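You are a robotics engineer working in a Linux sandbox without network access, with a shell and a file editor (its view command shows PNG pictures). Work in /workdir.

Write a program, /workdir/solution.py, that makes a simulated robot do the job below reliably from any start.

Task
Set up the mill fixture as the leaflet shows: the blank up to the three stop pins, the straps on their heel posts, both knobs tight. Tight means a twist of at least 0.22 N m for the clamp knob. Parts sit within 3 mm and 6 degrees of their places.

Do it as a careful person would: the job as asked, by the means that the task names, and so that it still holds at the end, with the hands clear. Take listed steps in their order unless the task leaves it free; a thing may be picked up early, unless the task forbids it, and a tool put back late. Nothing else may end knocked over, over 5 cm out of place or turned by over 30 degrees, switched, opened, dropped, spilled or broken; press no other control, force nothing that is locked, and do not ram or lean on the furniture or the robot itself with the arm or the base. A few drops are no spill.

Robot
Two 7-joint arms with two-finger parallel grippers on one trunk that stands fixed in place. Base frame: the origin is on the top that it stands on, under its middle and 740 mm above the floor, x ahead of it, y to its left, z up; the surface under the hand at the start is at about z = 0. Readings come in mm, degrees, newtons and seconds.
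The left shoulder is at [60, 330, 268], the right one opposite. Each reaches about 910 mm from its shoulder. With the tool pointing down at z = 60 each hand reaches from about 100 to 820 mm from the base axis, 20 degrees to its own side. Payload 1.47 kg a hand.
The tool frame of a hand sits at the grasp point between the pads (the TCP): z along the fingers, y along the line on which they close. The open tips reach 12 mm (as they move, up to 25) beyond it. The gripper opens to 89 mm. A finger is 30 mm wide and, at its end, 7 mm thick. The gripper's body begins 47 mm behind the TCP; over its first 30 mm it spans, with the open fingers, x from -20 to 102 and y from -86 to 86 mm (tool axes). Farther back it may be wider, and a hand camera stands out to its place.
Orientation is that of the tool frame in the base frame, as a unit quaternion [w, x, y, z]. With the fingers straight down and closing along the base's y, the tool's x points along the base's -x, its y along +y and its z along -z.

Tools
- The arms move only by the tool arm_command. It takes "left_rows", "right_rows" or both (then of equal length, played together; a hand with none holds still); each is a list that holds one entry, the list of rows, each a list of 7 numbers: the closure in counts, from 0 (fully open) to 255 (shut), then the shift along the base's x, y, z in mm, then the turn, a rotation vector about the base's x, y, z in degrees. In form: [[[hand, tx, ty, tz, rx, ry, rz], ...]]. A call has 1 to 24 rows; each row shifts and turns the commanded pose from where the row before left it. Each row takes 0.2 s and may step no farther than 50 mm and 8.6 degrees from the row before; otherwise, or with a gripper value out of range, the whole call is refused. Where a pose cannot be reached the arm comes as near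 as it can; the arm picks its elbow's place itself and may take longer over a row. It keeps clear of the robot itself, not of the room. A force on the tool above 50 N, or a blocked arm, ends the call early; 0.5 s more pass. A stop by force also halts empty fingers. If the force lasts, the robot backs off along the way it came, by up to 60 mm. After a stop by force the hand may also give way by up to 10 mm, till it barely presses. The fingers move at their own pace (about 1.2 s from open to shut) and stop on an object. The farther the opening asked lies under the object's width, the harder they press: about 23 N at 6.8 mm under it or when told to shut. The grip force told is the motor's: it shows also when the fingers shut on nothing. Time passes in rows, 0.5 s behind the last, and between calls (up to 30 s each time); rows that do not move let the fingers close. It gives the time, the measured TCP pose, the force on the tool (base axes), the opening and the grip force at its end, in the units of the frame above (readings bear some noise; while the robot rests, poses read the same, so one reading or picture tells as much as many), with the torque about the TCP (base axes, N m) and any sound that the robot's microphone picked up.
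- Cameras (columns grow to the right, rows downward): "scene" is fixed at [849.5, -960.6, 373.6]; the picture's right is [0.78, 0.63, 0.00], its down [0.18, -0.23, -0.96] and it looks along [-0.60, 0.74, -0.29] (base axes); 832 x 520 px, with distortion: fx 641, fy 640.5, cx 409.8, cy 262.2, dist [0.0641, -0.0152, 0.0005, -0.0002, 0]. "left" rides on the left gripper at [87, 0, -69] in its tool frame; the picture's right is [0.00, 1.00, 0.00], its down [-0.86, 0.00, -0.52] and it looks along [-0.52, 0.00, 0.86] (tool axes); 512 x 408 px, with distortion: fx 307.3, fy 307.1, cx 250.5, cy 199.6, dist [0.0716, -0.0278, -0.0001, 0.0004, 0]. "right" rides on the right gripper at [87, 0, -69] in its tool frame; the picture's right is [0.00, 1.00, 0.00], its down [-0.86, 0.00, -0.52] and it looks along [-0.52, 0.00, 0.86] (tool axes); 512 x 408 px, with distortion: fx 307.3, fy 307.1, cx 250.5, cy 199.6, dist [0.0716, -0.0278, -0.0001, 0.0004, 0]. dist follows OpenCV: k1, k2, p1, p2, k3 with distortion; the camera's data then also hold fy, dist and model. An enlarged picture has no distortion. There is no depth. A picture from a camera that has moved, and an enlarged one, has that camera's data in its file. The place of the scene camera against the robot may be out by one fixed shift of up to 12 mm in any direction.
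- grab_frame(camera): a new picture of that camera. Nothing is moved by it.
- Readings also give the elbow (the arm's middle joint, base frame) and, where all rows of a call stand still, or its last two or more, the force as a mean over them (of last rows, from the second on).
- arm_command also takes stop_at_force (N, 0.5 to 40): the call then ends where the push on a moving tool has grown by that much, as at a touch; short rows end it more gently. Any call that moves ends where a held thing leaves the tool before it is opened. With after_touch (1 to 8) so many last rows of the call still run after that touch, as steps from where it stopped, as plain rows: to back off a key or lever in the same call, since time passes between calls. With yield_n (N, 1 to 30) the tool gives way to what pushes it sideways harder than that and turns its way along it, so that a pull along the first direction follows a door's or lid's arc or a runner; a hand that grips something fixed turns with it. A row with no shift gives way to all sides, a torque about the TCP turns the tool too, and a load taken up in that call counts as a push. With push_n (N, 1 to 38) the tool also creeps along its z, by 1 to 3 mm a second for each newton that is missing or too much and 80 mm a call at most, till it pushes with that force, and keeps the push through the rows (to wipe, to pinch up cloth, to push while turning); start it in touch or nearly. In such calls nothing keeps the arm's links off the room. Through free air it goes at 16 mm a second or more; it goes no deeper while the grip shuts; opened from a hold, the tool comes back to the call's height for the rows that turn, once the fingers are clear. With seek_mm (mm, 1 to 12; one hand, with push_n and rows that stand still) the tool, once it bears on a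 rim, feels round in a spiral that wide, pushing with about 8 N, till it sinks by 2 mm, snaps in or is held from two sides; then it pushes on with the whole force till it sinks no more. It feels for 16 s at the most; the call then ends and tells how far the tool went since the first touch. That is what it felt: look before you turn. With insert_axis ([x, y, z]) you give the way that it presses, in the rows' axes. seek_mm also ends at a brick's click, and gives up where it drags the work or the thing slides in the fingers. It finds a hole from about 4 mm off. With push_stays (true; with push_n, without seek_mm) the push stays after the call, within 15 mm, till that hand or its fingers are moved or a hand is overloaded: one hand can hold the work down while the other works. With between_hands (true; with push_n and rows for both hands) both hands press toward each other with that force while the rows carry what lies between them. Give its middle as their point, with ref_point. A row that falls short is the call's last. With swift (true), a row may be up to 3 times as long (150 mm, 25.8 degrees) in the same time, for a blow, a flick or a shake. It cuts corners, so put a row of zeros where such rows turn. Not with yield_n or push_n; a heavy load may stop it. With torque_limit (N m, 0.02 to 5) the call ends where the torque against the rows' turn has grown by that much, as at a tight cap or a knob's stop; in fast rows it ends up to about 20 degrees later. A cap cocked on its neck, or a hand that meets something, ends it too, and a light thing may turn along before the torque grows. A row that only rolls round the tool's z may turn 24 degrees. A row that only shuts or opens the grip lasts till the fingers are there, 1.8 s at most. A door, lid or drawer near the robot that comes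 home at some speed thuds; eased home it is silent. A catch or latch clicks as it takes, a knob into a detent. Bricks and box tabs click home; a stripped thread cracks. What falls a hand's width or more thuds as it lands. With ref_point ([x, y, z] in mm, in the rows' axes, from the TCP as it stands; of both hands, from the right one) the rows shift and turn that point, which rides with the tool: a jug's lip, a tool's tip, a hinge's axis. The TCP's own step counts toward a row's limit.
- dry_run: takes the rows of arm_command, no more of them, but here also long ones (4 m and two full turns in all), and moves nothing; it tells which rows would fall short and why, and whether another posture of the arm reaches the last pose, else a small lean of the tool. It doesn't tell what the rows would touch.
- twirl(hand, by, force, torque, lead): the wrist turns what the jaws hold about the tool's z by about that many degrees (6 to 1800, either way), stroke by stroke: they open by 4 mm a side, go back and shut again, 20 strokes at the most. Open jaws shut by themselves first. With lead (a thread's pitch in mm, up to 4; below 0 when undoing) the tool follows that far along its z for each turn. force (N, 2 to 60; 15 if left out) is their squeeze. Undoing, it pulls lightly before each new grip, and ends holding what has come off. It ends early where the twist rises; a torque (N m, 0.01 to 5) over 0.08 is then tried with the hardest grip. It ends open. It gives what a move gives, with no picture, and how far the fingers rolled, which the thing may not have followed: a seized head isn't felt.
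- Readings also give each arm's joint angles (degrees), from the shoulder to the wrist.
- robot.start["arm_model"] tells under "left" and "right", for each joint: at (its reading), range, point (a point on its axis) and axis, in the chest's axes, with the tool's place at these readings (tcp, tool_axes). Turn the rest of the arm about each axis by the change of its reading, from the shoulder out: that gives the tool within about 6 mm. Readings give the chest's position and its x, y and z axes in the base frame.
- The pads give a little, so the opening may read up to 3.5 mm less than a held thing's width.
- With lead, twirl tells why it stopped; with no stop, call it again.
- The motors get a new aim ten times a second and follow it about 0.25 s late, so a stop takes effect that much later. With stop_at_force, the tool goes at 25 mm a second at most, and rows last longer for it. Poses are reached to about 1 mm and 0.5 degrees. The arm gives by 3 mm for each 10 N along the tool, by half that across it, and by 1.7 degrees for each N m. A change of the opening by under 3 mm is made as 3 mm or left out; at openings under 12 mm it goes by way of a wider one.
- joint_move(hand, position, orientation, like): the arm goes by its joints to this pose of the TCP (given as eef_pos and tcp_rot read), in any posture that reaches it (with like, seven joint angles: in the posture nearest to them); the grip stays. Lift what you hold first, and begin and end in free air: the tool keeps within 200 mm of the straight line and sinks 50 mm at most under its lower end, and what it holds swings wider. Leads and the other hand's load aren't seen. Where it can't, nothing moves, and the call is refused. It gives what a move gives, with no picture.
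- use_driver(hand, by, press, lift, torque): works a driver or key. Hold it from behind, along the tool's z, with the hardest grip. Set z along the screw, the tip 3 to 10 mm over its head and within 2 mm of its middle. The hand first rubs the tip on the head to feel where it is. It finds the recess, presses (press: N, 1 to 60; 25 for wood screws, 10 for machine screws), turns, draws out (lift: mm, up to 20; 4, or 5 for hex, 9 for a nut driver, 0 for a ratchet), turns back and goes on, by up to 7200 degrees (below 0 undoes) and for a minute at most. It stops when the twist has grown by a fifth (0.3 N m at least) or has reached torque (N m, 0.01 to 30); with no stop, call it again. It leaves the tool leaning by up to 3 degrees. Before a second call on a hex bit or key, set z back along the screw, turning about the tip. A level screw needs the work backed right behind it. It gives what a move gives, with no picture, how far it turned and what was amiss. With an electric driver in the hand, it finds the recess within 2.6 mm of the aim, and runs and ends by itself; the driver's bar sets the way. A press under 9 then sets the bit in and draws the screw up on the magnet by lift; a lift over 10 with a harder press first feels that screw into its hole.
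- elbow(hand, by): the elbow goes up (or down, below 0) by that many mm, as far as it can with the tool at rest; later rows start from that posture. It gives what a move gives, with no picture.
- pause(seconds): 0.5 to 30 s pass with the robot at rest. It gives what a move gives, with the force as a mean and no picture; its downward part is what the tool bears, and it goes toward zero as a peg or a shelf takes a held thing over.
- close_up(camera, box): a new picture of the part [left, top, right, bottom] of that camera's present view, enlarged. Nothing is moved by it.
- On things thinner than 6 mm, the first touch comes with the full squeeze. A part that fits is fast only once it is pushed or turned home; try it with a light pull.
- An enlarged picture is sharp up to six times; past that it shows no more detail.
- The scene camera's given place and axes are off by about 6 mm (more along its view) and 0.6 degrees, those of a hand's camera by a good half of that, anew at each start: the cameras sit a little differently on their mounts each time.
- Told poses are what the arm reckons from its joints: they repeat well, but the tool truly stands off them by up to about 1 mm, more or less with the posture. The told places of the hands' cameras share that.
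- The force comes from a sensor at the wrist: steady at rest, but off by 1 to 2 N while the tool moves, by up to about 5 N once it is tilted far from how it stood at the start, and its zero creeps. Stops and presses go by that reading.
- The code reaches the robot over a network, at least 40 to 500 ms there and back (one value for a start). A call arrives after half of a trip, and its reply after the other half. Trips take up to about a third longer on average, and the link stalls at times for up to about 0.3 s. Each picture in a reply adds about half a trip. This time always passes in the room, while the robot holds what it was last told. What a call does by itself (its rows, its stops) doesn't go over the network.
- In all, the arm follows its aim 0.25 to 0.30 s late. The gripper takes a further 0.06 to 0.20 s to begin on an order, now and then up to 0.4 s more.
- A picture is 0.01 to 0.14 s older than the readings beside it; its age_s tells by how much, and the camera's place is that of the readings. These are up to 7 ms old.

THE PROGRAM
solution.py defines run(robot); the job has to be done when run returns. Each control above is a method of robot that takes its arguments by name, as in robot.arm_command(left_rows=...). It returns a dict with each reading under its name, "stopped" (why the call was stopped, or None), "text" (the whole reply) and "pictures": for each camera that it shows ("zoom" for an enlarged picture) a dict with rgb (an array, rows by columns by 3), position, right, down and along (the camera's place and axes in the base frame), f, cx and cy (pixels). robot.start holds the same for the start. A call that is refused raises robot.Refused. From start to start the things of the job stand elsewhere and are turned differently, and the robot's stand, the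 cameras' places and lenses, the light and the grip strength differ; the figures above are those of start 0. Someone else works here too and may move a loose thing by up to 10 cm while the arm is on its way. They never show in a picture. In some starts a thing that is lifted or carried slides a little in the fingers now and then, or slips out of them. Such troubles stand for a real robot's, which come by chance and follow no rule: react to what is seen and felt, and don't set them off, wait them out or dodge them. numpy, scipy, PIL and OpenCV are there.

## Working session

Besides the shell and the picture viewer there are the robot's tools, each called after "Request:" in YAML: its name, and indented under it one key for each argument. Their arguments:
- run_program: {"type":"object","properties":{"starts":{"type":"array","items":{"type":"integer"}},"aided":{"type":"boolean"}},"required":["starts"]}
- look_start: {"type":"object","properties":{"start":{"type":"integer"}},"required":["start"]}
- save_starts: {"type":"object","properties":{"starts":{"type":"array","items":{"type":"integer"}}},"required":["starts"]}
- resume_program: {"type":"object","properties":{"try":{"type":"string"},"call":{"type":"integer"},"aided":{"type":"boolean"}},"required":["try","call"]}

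Start 0 reads:
time: 0.0
left_eef_pos: [316.7, -49.2, 372.8]
left_tcp_rot: [0.0, 0.0, 1.0, 0.0]
left_wrist_force: [0.0, 0.0, 0.0]
left_moment: [0.0, 0.0, 0.0]
left_gripper_width: 88.8
left_grasp_force: 0.1
left_joint angles: [49.5, -3.4, 6.1, 96.9, 0.4, 86.5, -124.4]
left_elbow: [78.1, 300.1, 564.0]
right_eef_pos: [387.8, -536.4, 373.4]
right_tcp_rot: [0.001, -0.001, 1.0, 0.0]
right_wrist_force: [0.0, 0.0, 0.0]
right_moment: [0.0, 0.0, 0.0]
right_gripper_width: 88.8
right_grasp_force: 0.0
right_joint angles: [-58.8, -18.6, 21.6, 110.4, 6.8, 86.9, 141.3]
right_elbow: [51.8, -280.0, 561.1]
chest position: [0.1, -0.1, 268.1]
chest axes: [[1.0, 0.0, 0.0], [0.0, 1.0, 0.0], [0.0, 0.0, 1.0]]
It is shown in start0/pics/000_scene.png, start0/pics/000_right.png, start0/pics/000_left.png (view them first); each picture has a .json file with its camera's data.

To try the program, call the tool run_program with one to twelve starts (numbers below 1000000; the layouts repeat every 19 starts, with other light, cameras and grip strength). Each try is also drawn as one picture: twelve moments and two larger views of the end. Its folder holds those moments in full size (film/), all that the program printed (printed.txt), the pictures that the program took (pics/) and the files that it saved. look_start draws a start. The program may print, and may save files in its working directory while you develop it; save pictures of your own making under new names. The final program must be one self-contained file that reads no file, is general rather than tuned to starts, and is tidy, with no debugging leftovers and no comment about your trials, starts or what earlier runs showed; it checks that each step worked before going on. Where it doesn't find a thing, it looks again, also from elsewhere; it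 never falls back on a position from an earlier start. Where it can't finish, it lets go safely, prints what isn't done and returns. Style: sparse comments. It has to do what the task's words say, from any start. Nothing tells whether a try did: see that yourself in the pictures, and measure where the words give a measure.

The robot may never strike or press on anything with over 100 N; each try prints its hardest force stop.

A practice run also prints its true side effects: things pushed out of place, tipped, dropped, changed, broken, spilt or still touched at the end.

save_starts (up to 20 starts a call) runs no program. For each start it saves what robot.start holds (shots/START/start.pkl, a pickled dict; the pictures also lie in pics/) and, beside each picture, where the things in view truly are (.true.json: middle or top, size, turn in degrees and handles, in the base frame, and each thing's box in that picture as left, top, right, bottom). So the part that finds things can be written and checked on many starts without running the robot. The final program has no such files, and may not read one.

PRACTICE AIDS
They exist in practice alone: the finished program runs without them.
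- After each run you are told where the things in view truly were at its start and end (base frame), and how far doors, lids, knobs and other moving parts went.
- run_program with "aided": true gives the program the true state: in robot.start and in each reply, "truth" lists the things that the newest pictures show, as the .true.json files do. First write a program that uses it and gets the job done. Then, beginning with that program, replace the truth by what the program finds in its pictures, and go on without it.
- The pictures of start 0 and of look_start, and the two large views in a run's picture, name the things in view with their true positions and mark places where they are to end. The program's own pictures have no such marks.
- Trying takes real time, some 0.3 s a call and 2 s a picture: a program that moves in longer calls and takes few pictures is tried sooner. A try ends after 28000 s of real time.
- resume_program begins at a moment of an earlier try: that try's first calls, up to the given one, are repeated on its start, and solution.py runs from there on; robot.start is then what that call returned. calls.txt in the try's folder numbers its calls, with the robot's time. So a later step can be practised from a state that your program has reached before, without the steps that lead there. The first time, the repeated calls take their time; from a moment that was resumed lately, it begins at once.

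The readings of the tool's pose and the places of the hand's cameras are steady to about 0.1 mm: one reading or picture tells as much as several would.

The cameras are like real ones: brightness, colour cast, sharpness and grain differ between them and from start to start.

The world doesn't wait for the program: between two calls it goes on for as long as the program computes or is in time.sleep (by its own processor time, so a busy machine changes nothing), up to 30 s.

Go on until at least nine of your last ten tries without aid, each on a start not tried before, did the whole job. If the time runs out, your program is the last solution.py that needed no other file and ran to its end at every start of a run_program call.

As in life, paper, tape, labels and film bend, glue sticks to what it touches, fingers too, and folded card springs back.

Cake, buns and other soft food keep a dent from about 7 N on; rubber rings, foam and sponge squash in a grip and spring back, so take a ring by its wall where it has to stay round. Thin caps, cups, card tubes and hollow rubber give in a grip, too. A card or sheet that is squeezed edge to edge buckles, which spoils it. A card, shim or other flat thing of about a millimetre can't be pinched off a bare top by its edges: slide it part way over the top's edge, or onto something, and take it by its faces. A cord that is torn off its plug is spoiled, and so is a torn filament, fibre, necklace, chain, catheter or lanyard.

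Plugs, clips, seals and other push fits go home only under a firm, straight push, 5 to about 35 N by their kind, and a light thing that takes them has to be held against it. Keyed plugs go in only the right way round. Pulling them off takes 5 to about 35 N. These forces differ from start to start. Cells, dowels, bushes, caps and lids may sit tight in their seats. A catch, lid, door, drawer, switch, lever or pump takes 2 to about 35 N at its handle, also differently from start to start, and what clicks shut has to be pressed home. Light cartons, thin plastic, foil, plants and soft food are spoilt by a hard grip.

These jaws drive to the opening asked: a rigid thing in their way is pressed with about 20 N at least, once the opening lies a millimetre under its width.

```bash
cd /workdir; ls -laR . | head -50; cat start0/pics/*.json; nproc; free -g; python3 -V; pip list 2>/dev/null
```

```text
.:
total 16
drwxr-xr-x  4 agent agent 4096 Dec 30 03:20 .
drwxr-xr-x 22 root  root  4096 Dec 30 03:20 ..
drwxr-xr-x  2 agent agent 4096 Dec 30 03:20 pics
drwxr-xr-x  3 agent agent 4096 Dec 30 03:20 start0

./pics:
total 8
drwxr-xr-x 2 agent agent 4096 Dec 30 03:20 .
drwxr-xr-x 4 agent agent 4096 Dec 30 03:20 ..

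./start0:
total 12
drwxr-xr-x 3 agent agent 4096 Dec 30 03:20 .
drwxr-xr-x 4 agent agent 4096 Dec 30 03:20 ..
drwxr-xr-x 2 agent agent 4096 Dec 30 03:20 pics

./start0/pics:
total 1188
drwxr-xr-x 2 agent agent   4096 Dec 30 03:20 .
drwxr-xr-x 3 agent agent   4096 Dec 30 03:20 ..
-rw-r--r-- 1 agent agent    269 Jan  1  1970 000_left.json
-rw-r--r-- 1 agent agent 282259 Jan  1  1970 000_left.png
-rw-r--r-- 1 agent agent    269 Jan  1  1970 000_right.json
-rw-r--r-- 1 agent agent 276048 Jan  1  1970 000_right.png
-rw-r--r-- 1 agent agent    273 Jan  1  1970 000_scene.json
-rw-r--r-- 1 agent agent 634528 Jan  1  1970 000_scene.png
{"position": [230.1, -49.0, 442.4], "right": [-0.0005, 1.0, 0.0007], "down": [0.8566, 0.0001, 0.516], "along": [0.516, 0.0009, -0.8566], "f": 307.3, "cx": 250.5, "cy": 199.6, "fy": 307.1, "dist": [0.0716, -0.0278, -0.0001, 0.0004, 0], "model": "radial", "age_s": 0.088}{"position": [300.0, -535.9, 442.5], "right": [-0.0009, 1.0, 0.0], "down": [0.8558, 0.0008, 0.5172], "along": [0.5172, 0.0005, -0.8558], "f": 307.3, "cx": 250.5, "cy": 199.6, "fy": 307.1, "dist": [0.0716, -0.0278, -0.0001, 0.0004, 0], "model": "radial", "age_s": 0.098}{"position": [849.5, -960.6, 373.6], "right": [0.7754, 0.6315, 0.0], "down": [0.1847, -0.2267, -0.9563], "along": [-0.6039, 0.7415, -0.2924], "f": 641.0, "cx": 409.8, "cy": 262.2, "fy": 640.5, "dist": [0.0641, -0.0152, 0.0005, -0.0002, 0], "model": "radial", "age_s": 0.09}2
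               total        used        free      shared  buff/cache   available
Mem:               3           0           3           0           0           3
Swap:              0           0           0
Python 3.13.15
```

View /workdir/start0/pics/000_scene.png

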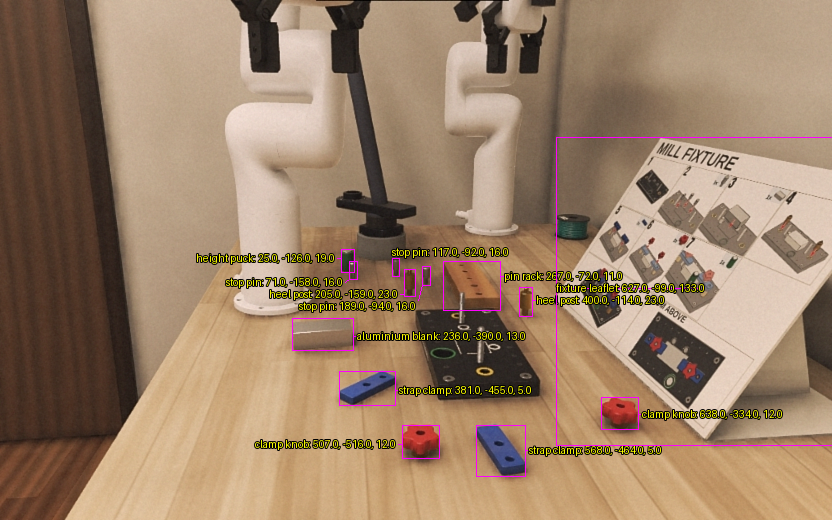

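View /workdir/start0/pics/000_right.png

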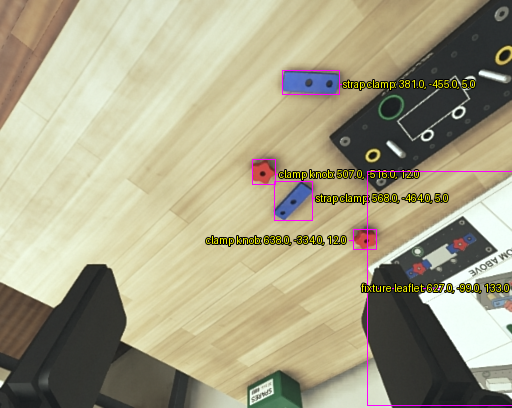

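View /workdir/start0/pics/000_left.png

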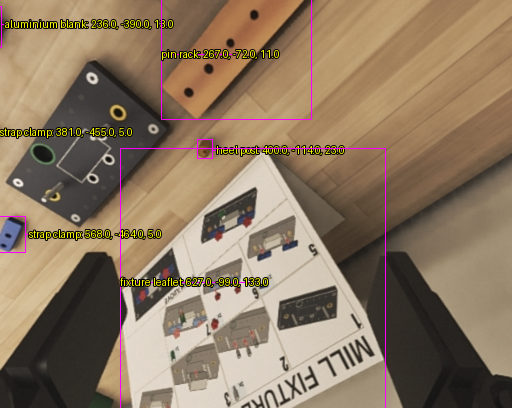

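Request:
save_starts:
  starts: [0,1,2,3,4,5,6,7,8,9,10,11,12,13,14,15,16,17,18]

```text
shots/0: start.pkl, pics/000_scene.true.json, pics/000_right.true.json, pics/000_left.true.json
shots/1: start.pkl, pics/000_scene.true.json, pics/000_right.true.json, pics/000_left.true.json
shots/2: start.pkl, pics/000_scene.true.json, pics/000_right.true.json, pics/000_left.true.json
shots/3: start.pkl, pics/000_scene.true.json, pics/000_right.true.json, pics/000_left.true.json
shots/4: start.pkl, pics/000_scene.true.json, pics/000_right.true.json, pics/000_left.true.json
shots/5: start.pkl, pics/000_scene.true.json, pics/000_right.true.json, pics/000_left.true.json
shots/6: start.pkl, pics/000_scene.true.json, pics/000_right.true.json, pics/000_left.true.json
shots/7: start.pkl, pics/000_scene.true.json, pics/000_right.true.json, pics/000_left.true.json
shots/8: start.pkl, pics/000_scene.true.json, pics/000_right.true.json, pics/000_left.true.json
shots/9: start.pkl, pics/000_scene.true.json, pics/000_right.true.json, pics/000_left.true.json
shots/10: start.pkl, pics/000_scene.true.json, pics/000_right.true.json, pics/000_left.true.json
shots/11: start.pkl, pics/000_scene.true.json, pics/000_right.true.json, pics/000_left.true.json
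shots/12: start.pkl, pics/000_scene.true.json, pics/000_right.true.json, pics/000_left.true.json
shots/13: start.pkl, pics/000_scene.true.json, pics/000_right.true.json, pics/000_left.true.json
shots/14: start.pkl, pics/000_scene.true.json, pics/000_right.true.json, pics/000_left.true.json
shots/15: start.pkl, pics/000_scene.true.json, pics/000_right.true.json, pics/000_left.true.json
shots/16: start.pkl, pics/000_scene.true.json, pics/000_right.true.json, pics/000_left.true.json
shots/17: start.pkl, pics/000_scene.true.json, pics/000_right.true.json, pics/000_left.true.json
shots/18: start.pkl, pics/000_scene.true.json, pics/000_right.true.json, pics/000_left.true.json
```

```bash
cd /workdir; cat > solution.py <<'E'
import pickle, numpy as np
from PIL import Image
def run(robot):
    s = robot.start
    for k,v in s.items():
        if k!='pictures': print(k, v)
    r = robot.close_up(camera='scene', box=[556,130,832,450])
    print(r['text'])
    print({k:v for k,v in r['pictures']['zoom'].items() if k!='rgb'}, r['pictures']['zoom']['rgb'].shape)
    r = robot.close_up(camera='scene', box=[590,130,832,290])
    r = robot.close_up(camera='scene', box=[570,200,770,340])
    r = robot.close_up(camera='scene', box=[570,290,770,430])
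    r = robot.close_up(camera='left', box=[120,150,390,408])
    r = robot.close_up(camera='left', box=[0,50,180,230])
    r = robot.close_up(camera='scene', box=[320,235,550,330])
    r = robot.close_up(camera='scene', box=[400,280,560,410])
E
```

```text
(no output)
```

Request:
run_program:
  starts: [0]
  aided: true

```text
start 0: the program ran to its end; ended at 3 s after 8 calls; force stops 0; side effects: none; picture: runs/002_start0/film.png
truly, at the start (base frame, mm): stop pin middle [117.0, -92.0, 16.0], turned -146.0 degrees; stop pin middle [71.0, -158.0, 16.0], turned 76.0 degrees; stop pin middle [189.0, -94.0, 16.0], turned -154.0 degrees; heel post middle [400.0, -114.0, 23.0], turned -160.0 degrees; heel post middle [205.0, -159.0, 23.0], turned -27.0 degrees; aluminium blank middle [236.0, -390.0, 13.0], turned 51.0 degrees; strap clamp middle [381.0, -455.0, 5.0], turned 87.0 degrees; strap clamp middle [568.0, -464.0, 5.0], turned -36.0 degrees; height puck middle [25.0, -126.0, 19.0], turned -139.0 degrees; clamp knob middle [507.0, -516.0, 12.0], turned -124.0 degrees; clamp knob middle [638.0, -334.0, 12.0], turned 65.0 degrees; pin rack middle [267.0, -72.0, 11.0], turned -45.0 degrees; fixture leaflet middle [627.0, -99.0, 133.0], turned -43.0 degrees
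truly, at the end (base frame, mm): stop pin middle [117.0, -92.0, 16.0], turned -146.0 degrees; stop pin middle [71.0, -158.0, 16.0], turned 76.0 degrees; stop pin middle [189.0, -94.0, 16.0], turned -154.0 degrees; heel post middle [400.0, -114.0, 23.0], turned -160.0 degrees; heel post middle [205.0, -159.0, 23.0], turned -27.0 degrees; aluminium blank middle [236.0, -390.0, 13.0], turned 51.0 degrees; strap clamp middle [381.0, -455.0, 5.0], turned 87.0 degrees; strap clamp middle [568.0, -464.0, 5.0], turned -36.0 degrees; height puck middle [25.0, -126.0, 19.0], turned -139.0 degrees; clamp knob middle [507.0, -516.0, 12.0], turned -124.0 degrees; clamp knob middle [638.0, -334.0, 12.0], turned 65.0 degrees; pin rack middle [267.0, -72.0, 11.0], turned -45.0 degrees; fixture leaflet middle [627.0, -99.0, 133.0], turned -43.0 degrees
yaw': -36.0, 'tilt': 0, 'foot_top_z': [0.0, 10.0]}, {'name': 'height puck', 'centre': [25.0, -126.0, 19.0], 'size': [24.0, 24.0, 38.0], 'yaw': -139.0, 'tilt': 0, 'foot_top_z': [0.0, 38.0]}, {'name': 'clamp knob', 'centre': [507.0, -516.0, 12.0], 'size': [35.0, 36.0, 23.0], 'yaw': -124.0, 'tilt': 0, 'foot_top_z': [0.0, 23.0]}, {'name': 'clamp knob', 'centre': [638.0, -334.0, 12.0], 'size': [35.0, 36.0, 23.0], 'yaw': 65.0, 'tilt': 0, 'foot_top_z': [0.0, 23.0]}, {'name': 'pin rack', 'centre': [267.0, -72.0, 11.0], 'size': [200.0, 60.0, 22.0], 'yaw': -45.0, 'tilt': 0, 'foot_top_z': [0.0, 22.0]}, {'name': 'fixture leaflet', 'centre': [627.0, -99.0, 133.0], 'size': [420.0, 193.0, 265.0], 'yaw': -43.0, 'tilt': 0, 'foot_top_z': [0.0, 265.0]}]
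arm_model {'left': {'at': [49.51, -3.37, 6.12, 96.9, 0.38, 86.46, -124.38], 'range': [[-175.0, 175.0], [-116.0, 118.0], [-175.0, 175.0], [-3.0, 181.0], [-175.0, 175.0], [-95.0, 178.0], [-175.0, 175.0]], 'point': [[60.0, 330.0, 0.0], [60.0, 330.0, 0.0], [48.8, 343.1, 292.5], [78.4, 299.8, 295.6], [273.9, 13.6, 351.7], [273.9, 13.6, 351.7], [316.8, -49.2, 254.7]], 'axis': [[0.0, 0.0, -1.0], [0.7605, 0.6493, 0.0], [0.0382, -0.0447, -0.9983], [0.8253, 0.5647, 0.0063], [-0.564, 0.8235, 0.0619], [0.825, 0.5651, -0.0004], [0.0004, 0.0001, 1.0]], 'slides': [False, False, False, False, False, False, False], 'tcp': [316.7, -49.2, 104.9], 'tool_axes': [[-1.0, -0.0005, 0.0004], [-0.0005, 1.0, -0.0001], [-0.0004, -0.0001, -1.0]]}, 'right': {'at': [-58.83, -18.62, 21.56, 110.43, 6.76, 86.92, 141.28], 'range': [[-175.0, 175.0], [-116.0, 118.0], [-175.0, 175.0], [-3.0, 181.0], [-175.0, 175.0], [-95.0, 178.0], [-175.0, 175.0]], 'point': [[60.0, -330.0, 0.0], [60.0, -330.0, 0.0], [11.6, -250.0, 277.7], [52.0, -279.6, 293.3], [328.0, -488.7, 352.1], [328.0, -488.7, 352.1], [387.4, -536.2, 255.2]], 'axis': [[0.0, 0.0, 1.0], [0.8556, 0.5176, 0.0], [-0.1652, 0.2731, 0.9477], [0.6155, 0.7793, -0.1173], [0.7798, -0.6238, -0.0526], [0.6247, 0.7809, 0.0002], [0.0009, -0.0005, -1.0]], 'slides': [False, False, False, False, False, False, False], 'tcp': [387.6, -536.2, 105.4], 'tool_axes': [[-1.0, -0.0011, -0.0009], [-0.0011, 1.0, -0.0005], [0.0009, -0.0005, -1.0]]}}
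1.63 times; it has an f, cx and cy of its own
{'position': array([ 849.5, -960.6,  373.6]), 'right': array([0.7754, 0.6315, 0.    ]), 'down': array([ 0.1847, -0.2267, -0.9563]), 'along': array([-0.6039,  0.7415, -0.2924]), 'f': 1045.4, 'cx': 152.4, 'cy': 214.5, 'age_s': 0.087} (518, 832, 3)
```

```bash
cd /workdir; ls -R runs/002_start0; cat runs/002_start0/printed.txt | cut -c1-3500; cat runs/002_start0/calls.txt; cat shots/0/pics/000_scene.true.json
```

```text
runs/002_start0:
calls.txt
film
film.png
pics
printed.txt
solution.py

runs/002_start0/film:
00_0s.png
01_0s.png
02_0s.png
03_0s.png
04_0s.png
05_0s.png
06_3s.png
07_3s.png
08_3s.png
09_3s.png
10_3s.png
11_3s.png

runs/002_start0/pics:
000_left.json
000_left.png
000_right.json
000_right.png
000_scene.json
000_scene.png
001_zoom.json
001_zoom.png
002_zoom.json
002_zoom.png
003_zoom.json
003_zoom.png
004_zoom.json
004_zoom.png
005_zoom.json
005_zoom.png
006_zoom.json
006_zoom.png
007_zoom.json
007_zoom.png
008_zoom.json
008_zoom.png
stopped None
text time: 0.0
left_eef_pos: [316.7, -49.2, 372.8]
left_tcp_rot: [0.0, 0.0, 1.0, 0.0]
left_wrist_force: [0.0, 0.0, 0.0]
left_moment: [0.0, 0.0, 0.0]
left_gripper_width: 88.8
left_grasp_force: 0.1
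left_joint angles: [49.5, -3.4, 6.1, 96.9, 0.4, 86.5, -124.4]
left_elbow: [78.1, 300.1, 564.0]
right_eef_pos: [387.8, -536.4, 373.4]
right_tcp_rot: [0.001, -0.001, 1.0, 0.0]
right_wrist_force: [0.0, 0.0, 0.0]
right_moment: [0.0, 0.0, 0.0]
right_gripper_width: 88.8
right_grasp_force: 0.0
right_joint angles: [-58.8, -18.6, 21.6, 110.4, 6.8, 86.9, 141.3]
right_elbow: [51.8, -280.0, 561.1]
chest position: [0.1, -0.1, 268.1]
chest axes: [[1.0, 0.0, 0.0], [0.0, 1.0, 0.0], [0.0, 0.0, 1.0]]
time 0.0
left_eef_pos [316.7, -49.2, 372.8]
left_tcp_rot [0.0, 0.0, 1.0, 0.0]
left_wrist_force [0.0, 0.0, 0.0]
left_moment [0.0, 0.0, 0.0]
left_gripper_width 88.8
left_grasp_force 0.1
left_joint angles [49.5, -3.4, 6.1, 96.9, 0.4, 86.5, -124.4]
left_elbow [78.1, 300.1, 564.0]
right_eef_pos [387.8, -536.4, 373.4]
right_tcp_rot [0.001, -0.001, 1.0, 0.0]
right_wrist_force [0.0, 0.0, 0.0]
right_moment [0.0, 0.0, 0.0]
right_gripper_width 88.8
right_grasp_force 0.0
right_joint angles [-58.8, -18.6, 21.6, 110.4, 6.8, 86.9, 141.3]
right_elbow [51.8, -280.0, 561.1]
chest position [0.1, -0.1, 268.1]
chest axes [[1.0, 0.0, 0.0], [0.0, 1.0, 0.0], [0.0, 0.0, 1.0]]
truth [{'name': 'stop pin', 'centre': [117.0, -92.0, 16.0], 'size': [14.0, 14.0, 31.0], 'yaw': -146.0, 'tilt': 0, 'foot_top_z': [0.0, 31.0]}, {'name': 'stop pin', 'centre': [71.0, -158.0, 16.0], 'size': [14.0, 14.0, 31.0], 'yaw': 76.0, 'tilt': 0, 'foot_top_z': [0.0, 31.0]}, {'name': 'stop pin', 'centre': [189.0, -94.0, 16.0], 'size': [14.0, 14.0, 31.0], 'yaw': -154.0, 'tilt': 0, 'foot_top_z': [0.0, 31.0]}, {'name': 'heel post', 'centre': [400.0, -114.0, 23.0], 'size': [18.0, 18.0, 46.0], 'yaw': -160.0, 'tilt': 0, 'foot_top_z': [0.0, 46.0]}, {'name': 'heel post', 'centre': [205.0, -159.0, 23.0], 'size': [18.0, 18.0, 46.0], 'yaw': -27.0, 'tilt': 0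, 'foot_top_z': [0.0, 46.0]}, {'name': 'aluminium blank', 'centre': [236.0, -390.0, 13.0], 'size': [80.0, 40.0, 25.0], 'yaw': 51.0, 'tilt': 0, 'foot_top_z': [0.0, 25.0]}, {'name': 'strap clamp', 'centre': [381.0, -455.0, 5.0], 'size': [72.0, 24.0, 10.0], 'yaw': 87.0, 'tilt': 0, 'foot_top_z': [0.0, 10.0]}, {'name': 'strap clamp', 'centre': [568.0, -464.0, 5.0], 'size': [72.0, 24.0, 10.0], 'yaw': -36.0, 'tilt': 0, 'foot_top_z': [0.0, 10.0]}, {'name': 'height puck', 'centre': [25.0, -126.0, 19.0], 'size': [24.0, 24.0, 38.0], 'yaw': -139.0, 'tilt': 0, 'foot_top_z': [0.0, 38.0]}, {'name': 'clamp knob', 'centre': [507.0, -516.0, 12.0], 'size': [35.0, 36.0, 23.0], 'yaw': -124.0, 'tilt': 0, 'foot_top_z': [0.0, 23.0]}, {'name': 'clamp knob', 'centre': [638.0, -334.0, 12.0], 'size': [35.0, 36.0, 23.0], 'yaw': 65.0, 'tilt': 0, 'foot_top_z': [0.0, 23.0]}, {'name': 'pin rack', 'centre': [267.0, -72.0, 11.0], 'size': [200.0, 60.0, 22.0], 'yaw': -45.0, 'tilt': 0, 'foot_top_z': [0.0, 22.0]}, {'name': 'fixture leaflet', 'centre': [627.0, -99.0, 133.0], 'size': [420.0, 193.0, 265.0], 'yaw': -43.0, 'tilt': 0, 'foot_top_z': [0.0, 265.0]}]
arm_model {'left': {'at': [49.51, -3.37, 6.12, 96.9, 0.38, 86.46, -124.38], 'range': [[-175.0, 175.0], [-116.0, 118.0], [-175.0, 175.0], [-3.0, 181.0], [-175.0, 175.0], [-95.0, 178.0], [-175.0, 175.0]], 'point': [[60.0, 330.0, 0.0], [60.0, 330.0, 0.0], [48.8, 343.1, 292.5], [78.4, 299.8, 295.6], [273.9, 13.6, 351.7], [273.9, 13.6, 351.7], [316.8, -49.2, 254.7]], 'axis': [[0.0, 0.0, -1.0], [0.7605, 0.6493, 0.0], [0.0382, -0.0447, -0.9983], [0.8253, 0.5647, 0.0063], [-0.564, 0.8235, 0.0619], [0.825, 0.5651, -0.0004], [0.0004, 0.0001, 1.0]], 'slides': [False, False, False, False, False, False, False], 'tcp': [316.7, -49.2, 104.9], 'tool_axes': [[-1.0, -0.0005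, 0.0004], [-0.0005, 1.0, -0.0001], [-0.0004, -0.0001, -1.0]]}, 'right': {'at': [-58.83, -18.62, 21.56, 110.43, 6.76, 86.92, 141.28], 'range': [[-175.0, 175.0], [-116.0, 118.0], [-175.0, 175.0], [-3.0, 181.0], [-175.0, 175.0], [-95.0, 178.0], [-175.0, 175.0]], 'point': [[60.0, -330.0, 0.0], [60.0, -330.0, 0.0], [11.6, -250.0, 277.7], [52.0, -279.6, 293.3], [328.0, -488.7, 352.1], [328.0, -488.7, 352.1], [387.4, -536.2, 255.2]], 'axis': [[0.0, 0.0, 1.0], [0.8556, 0.5176, 0.0], [-0.1652, 0.2731, 0.9477], [0.6155, 0.7793, -0.1173], [0.7798, -0.6238, -0.0526], [0.6247, 0.7809, 0.0002], [0.0009, -0.0005, -1.0]], 'slides': [False, False, False, False, False, False, False], 'tcp': [387.6, -536.2, 105.4], 'tool_axes': [[-1.0, -0.0011, -0.0009], [-0.0011, 1.0, -0.0005], [0.0009, -0.0005, -1.0]]}}
1.63 times; it has an f, cx and cy of its own
{'position': array([ 849.5, -960.6,  373.6]), 'right': array([0.7754, 0.6315, 0.    ]), 'down': array([ 0.1847, -0.2267, -0.9563]), 'along': array([-0.6039,  0.7415, -0.2924]), 'f': 1045.4, 'cx': 152.4, 'cy': 214.5, 'age_s': 0.087} (518, 832, 3)
1 0.1 s close_up
2 0.5 s close_up
3 0.8 s close_up
4 1.1 s close_up
5 1.4 s close_up
6 1.8 s close_up
7 2.0 s close_up
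8 2.4 s close_up
{"time_s": 0.0, "things": [{"name": "stop pin", "centre": [117.0, -92.0, 16.0], "size": [14.0, 14.0, 31.0], "yaw": -146.0, "tilt": 0, "foot_top_z": [0.0, 31.0], "box": [392, 258, 399, 276]}, {"name": "stop pin", "centre": [71.0, -158.0, 16.0], "size": [14.0, 14.0, 31.0], "yaw": 76.0, "tilt": 0, "foot_top_z": [0.0, 31.0], "box": [349, 261, 357, 279]}, {"name": "stop pin", "centre": [189.0, -94.0, 16.0], "size": [14.0, 14.0, 31.0], "yaw": -154.0, "tilt": 0, "foot_top_z": [0.0, 31.0], "box": [422, 266, 430, 285]}, {"name": "heel post", "centre": [400.0, -114.0, 23.0], "size": [18.0, 18.0, 46.0], "yaw": -160.0, "tilt": 0, "foot_top_z": [0.0, 46.0], "box": [519, 287, 532, 316]}, {"name": "heel post", "centre": [205.0, -159.0, 23.0], "size": [18.0, 18.0, 46.0], "yaw": -27.0, "tilt": 0, "foot_top_z": [0.0, 46.0], "box": [404, 269, 415, 296]}, {"name": "aluminium blank", "centre": [236.0, -390.0, 13.0], "size": [80.0, 40.0, 25.0], "yaw": 51.0, "tilt": 0, "foot_top_z": [0.0, 25.0], "box": [292, 318, 353, 350]}, {"name": "strap clamp", "centre": [381.0, -455.0, 5.0], "size": [72.0, 24.0, 10.0], "yaw": 87.0, "tilt": 0, "foot_top_z": [0.0, 10.0], "box": [339, 371, 395, 405]}, {"name": "strap clamp", "centre": [568.0, -464.0, 5.0], "size": [72.0, 24.0, 10.0], "yaw": -36.0, "tilt": 0, "foot_top_z": [0.0, 10.0], "box": [476, 425, 525, 476]}, {"name": "height puck", "centre": [25.0, -126.0, 19.0], "size": [24.0, 24.0, 38.0], "yaw": -139.0, "tilt": 0, "foot_top_z": [0.0, 38.0], "box": [341, 249, 354, 272]}, {"name": "clamp knob", "centre": [507.0, -516.0, 12.0], "size": [35.0, 36.0, 23.0], "yaw": -124.0, "tilt": 0, "foot_top_z": [0.0, 23.0], "box": [402, 425, 439, 458]}, {"name": "clamp knob", "centre": [638.0, -334.0, 12.0], "size": [35.0, 36.0, 23.0], "yaw": 65.0, "tilt":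 0, "foot_top_z": [0.0, 23.0], "box": [601, 397, 638, 429]}, {"name": "pin rack", "centre": [267.0, -72.0, 11.0], "size": [200.0, 60.0, 22.0], "yaw": -45.0, "tilt": 0, "foot_top_z": [0.0, 22.0], "box": [443, 261, 500, 310]}, {"name": "fixture leaflet", "centre": [627.0, -99.0, 133.0], "size": [420.0, 193.0, 265.0], "yaw": -43.0, "tilt": 0, "foot_top_z": [0.0, 265.0], "box": [556, 137, 838, 445]}]}
```

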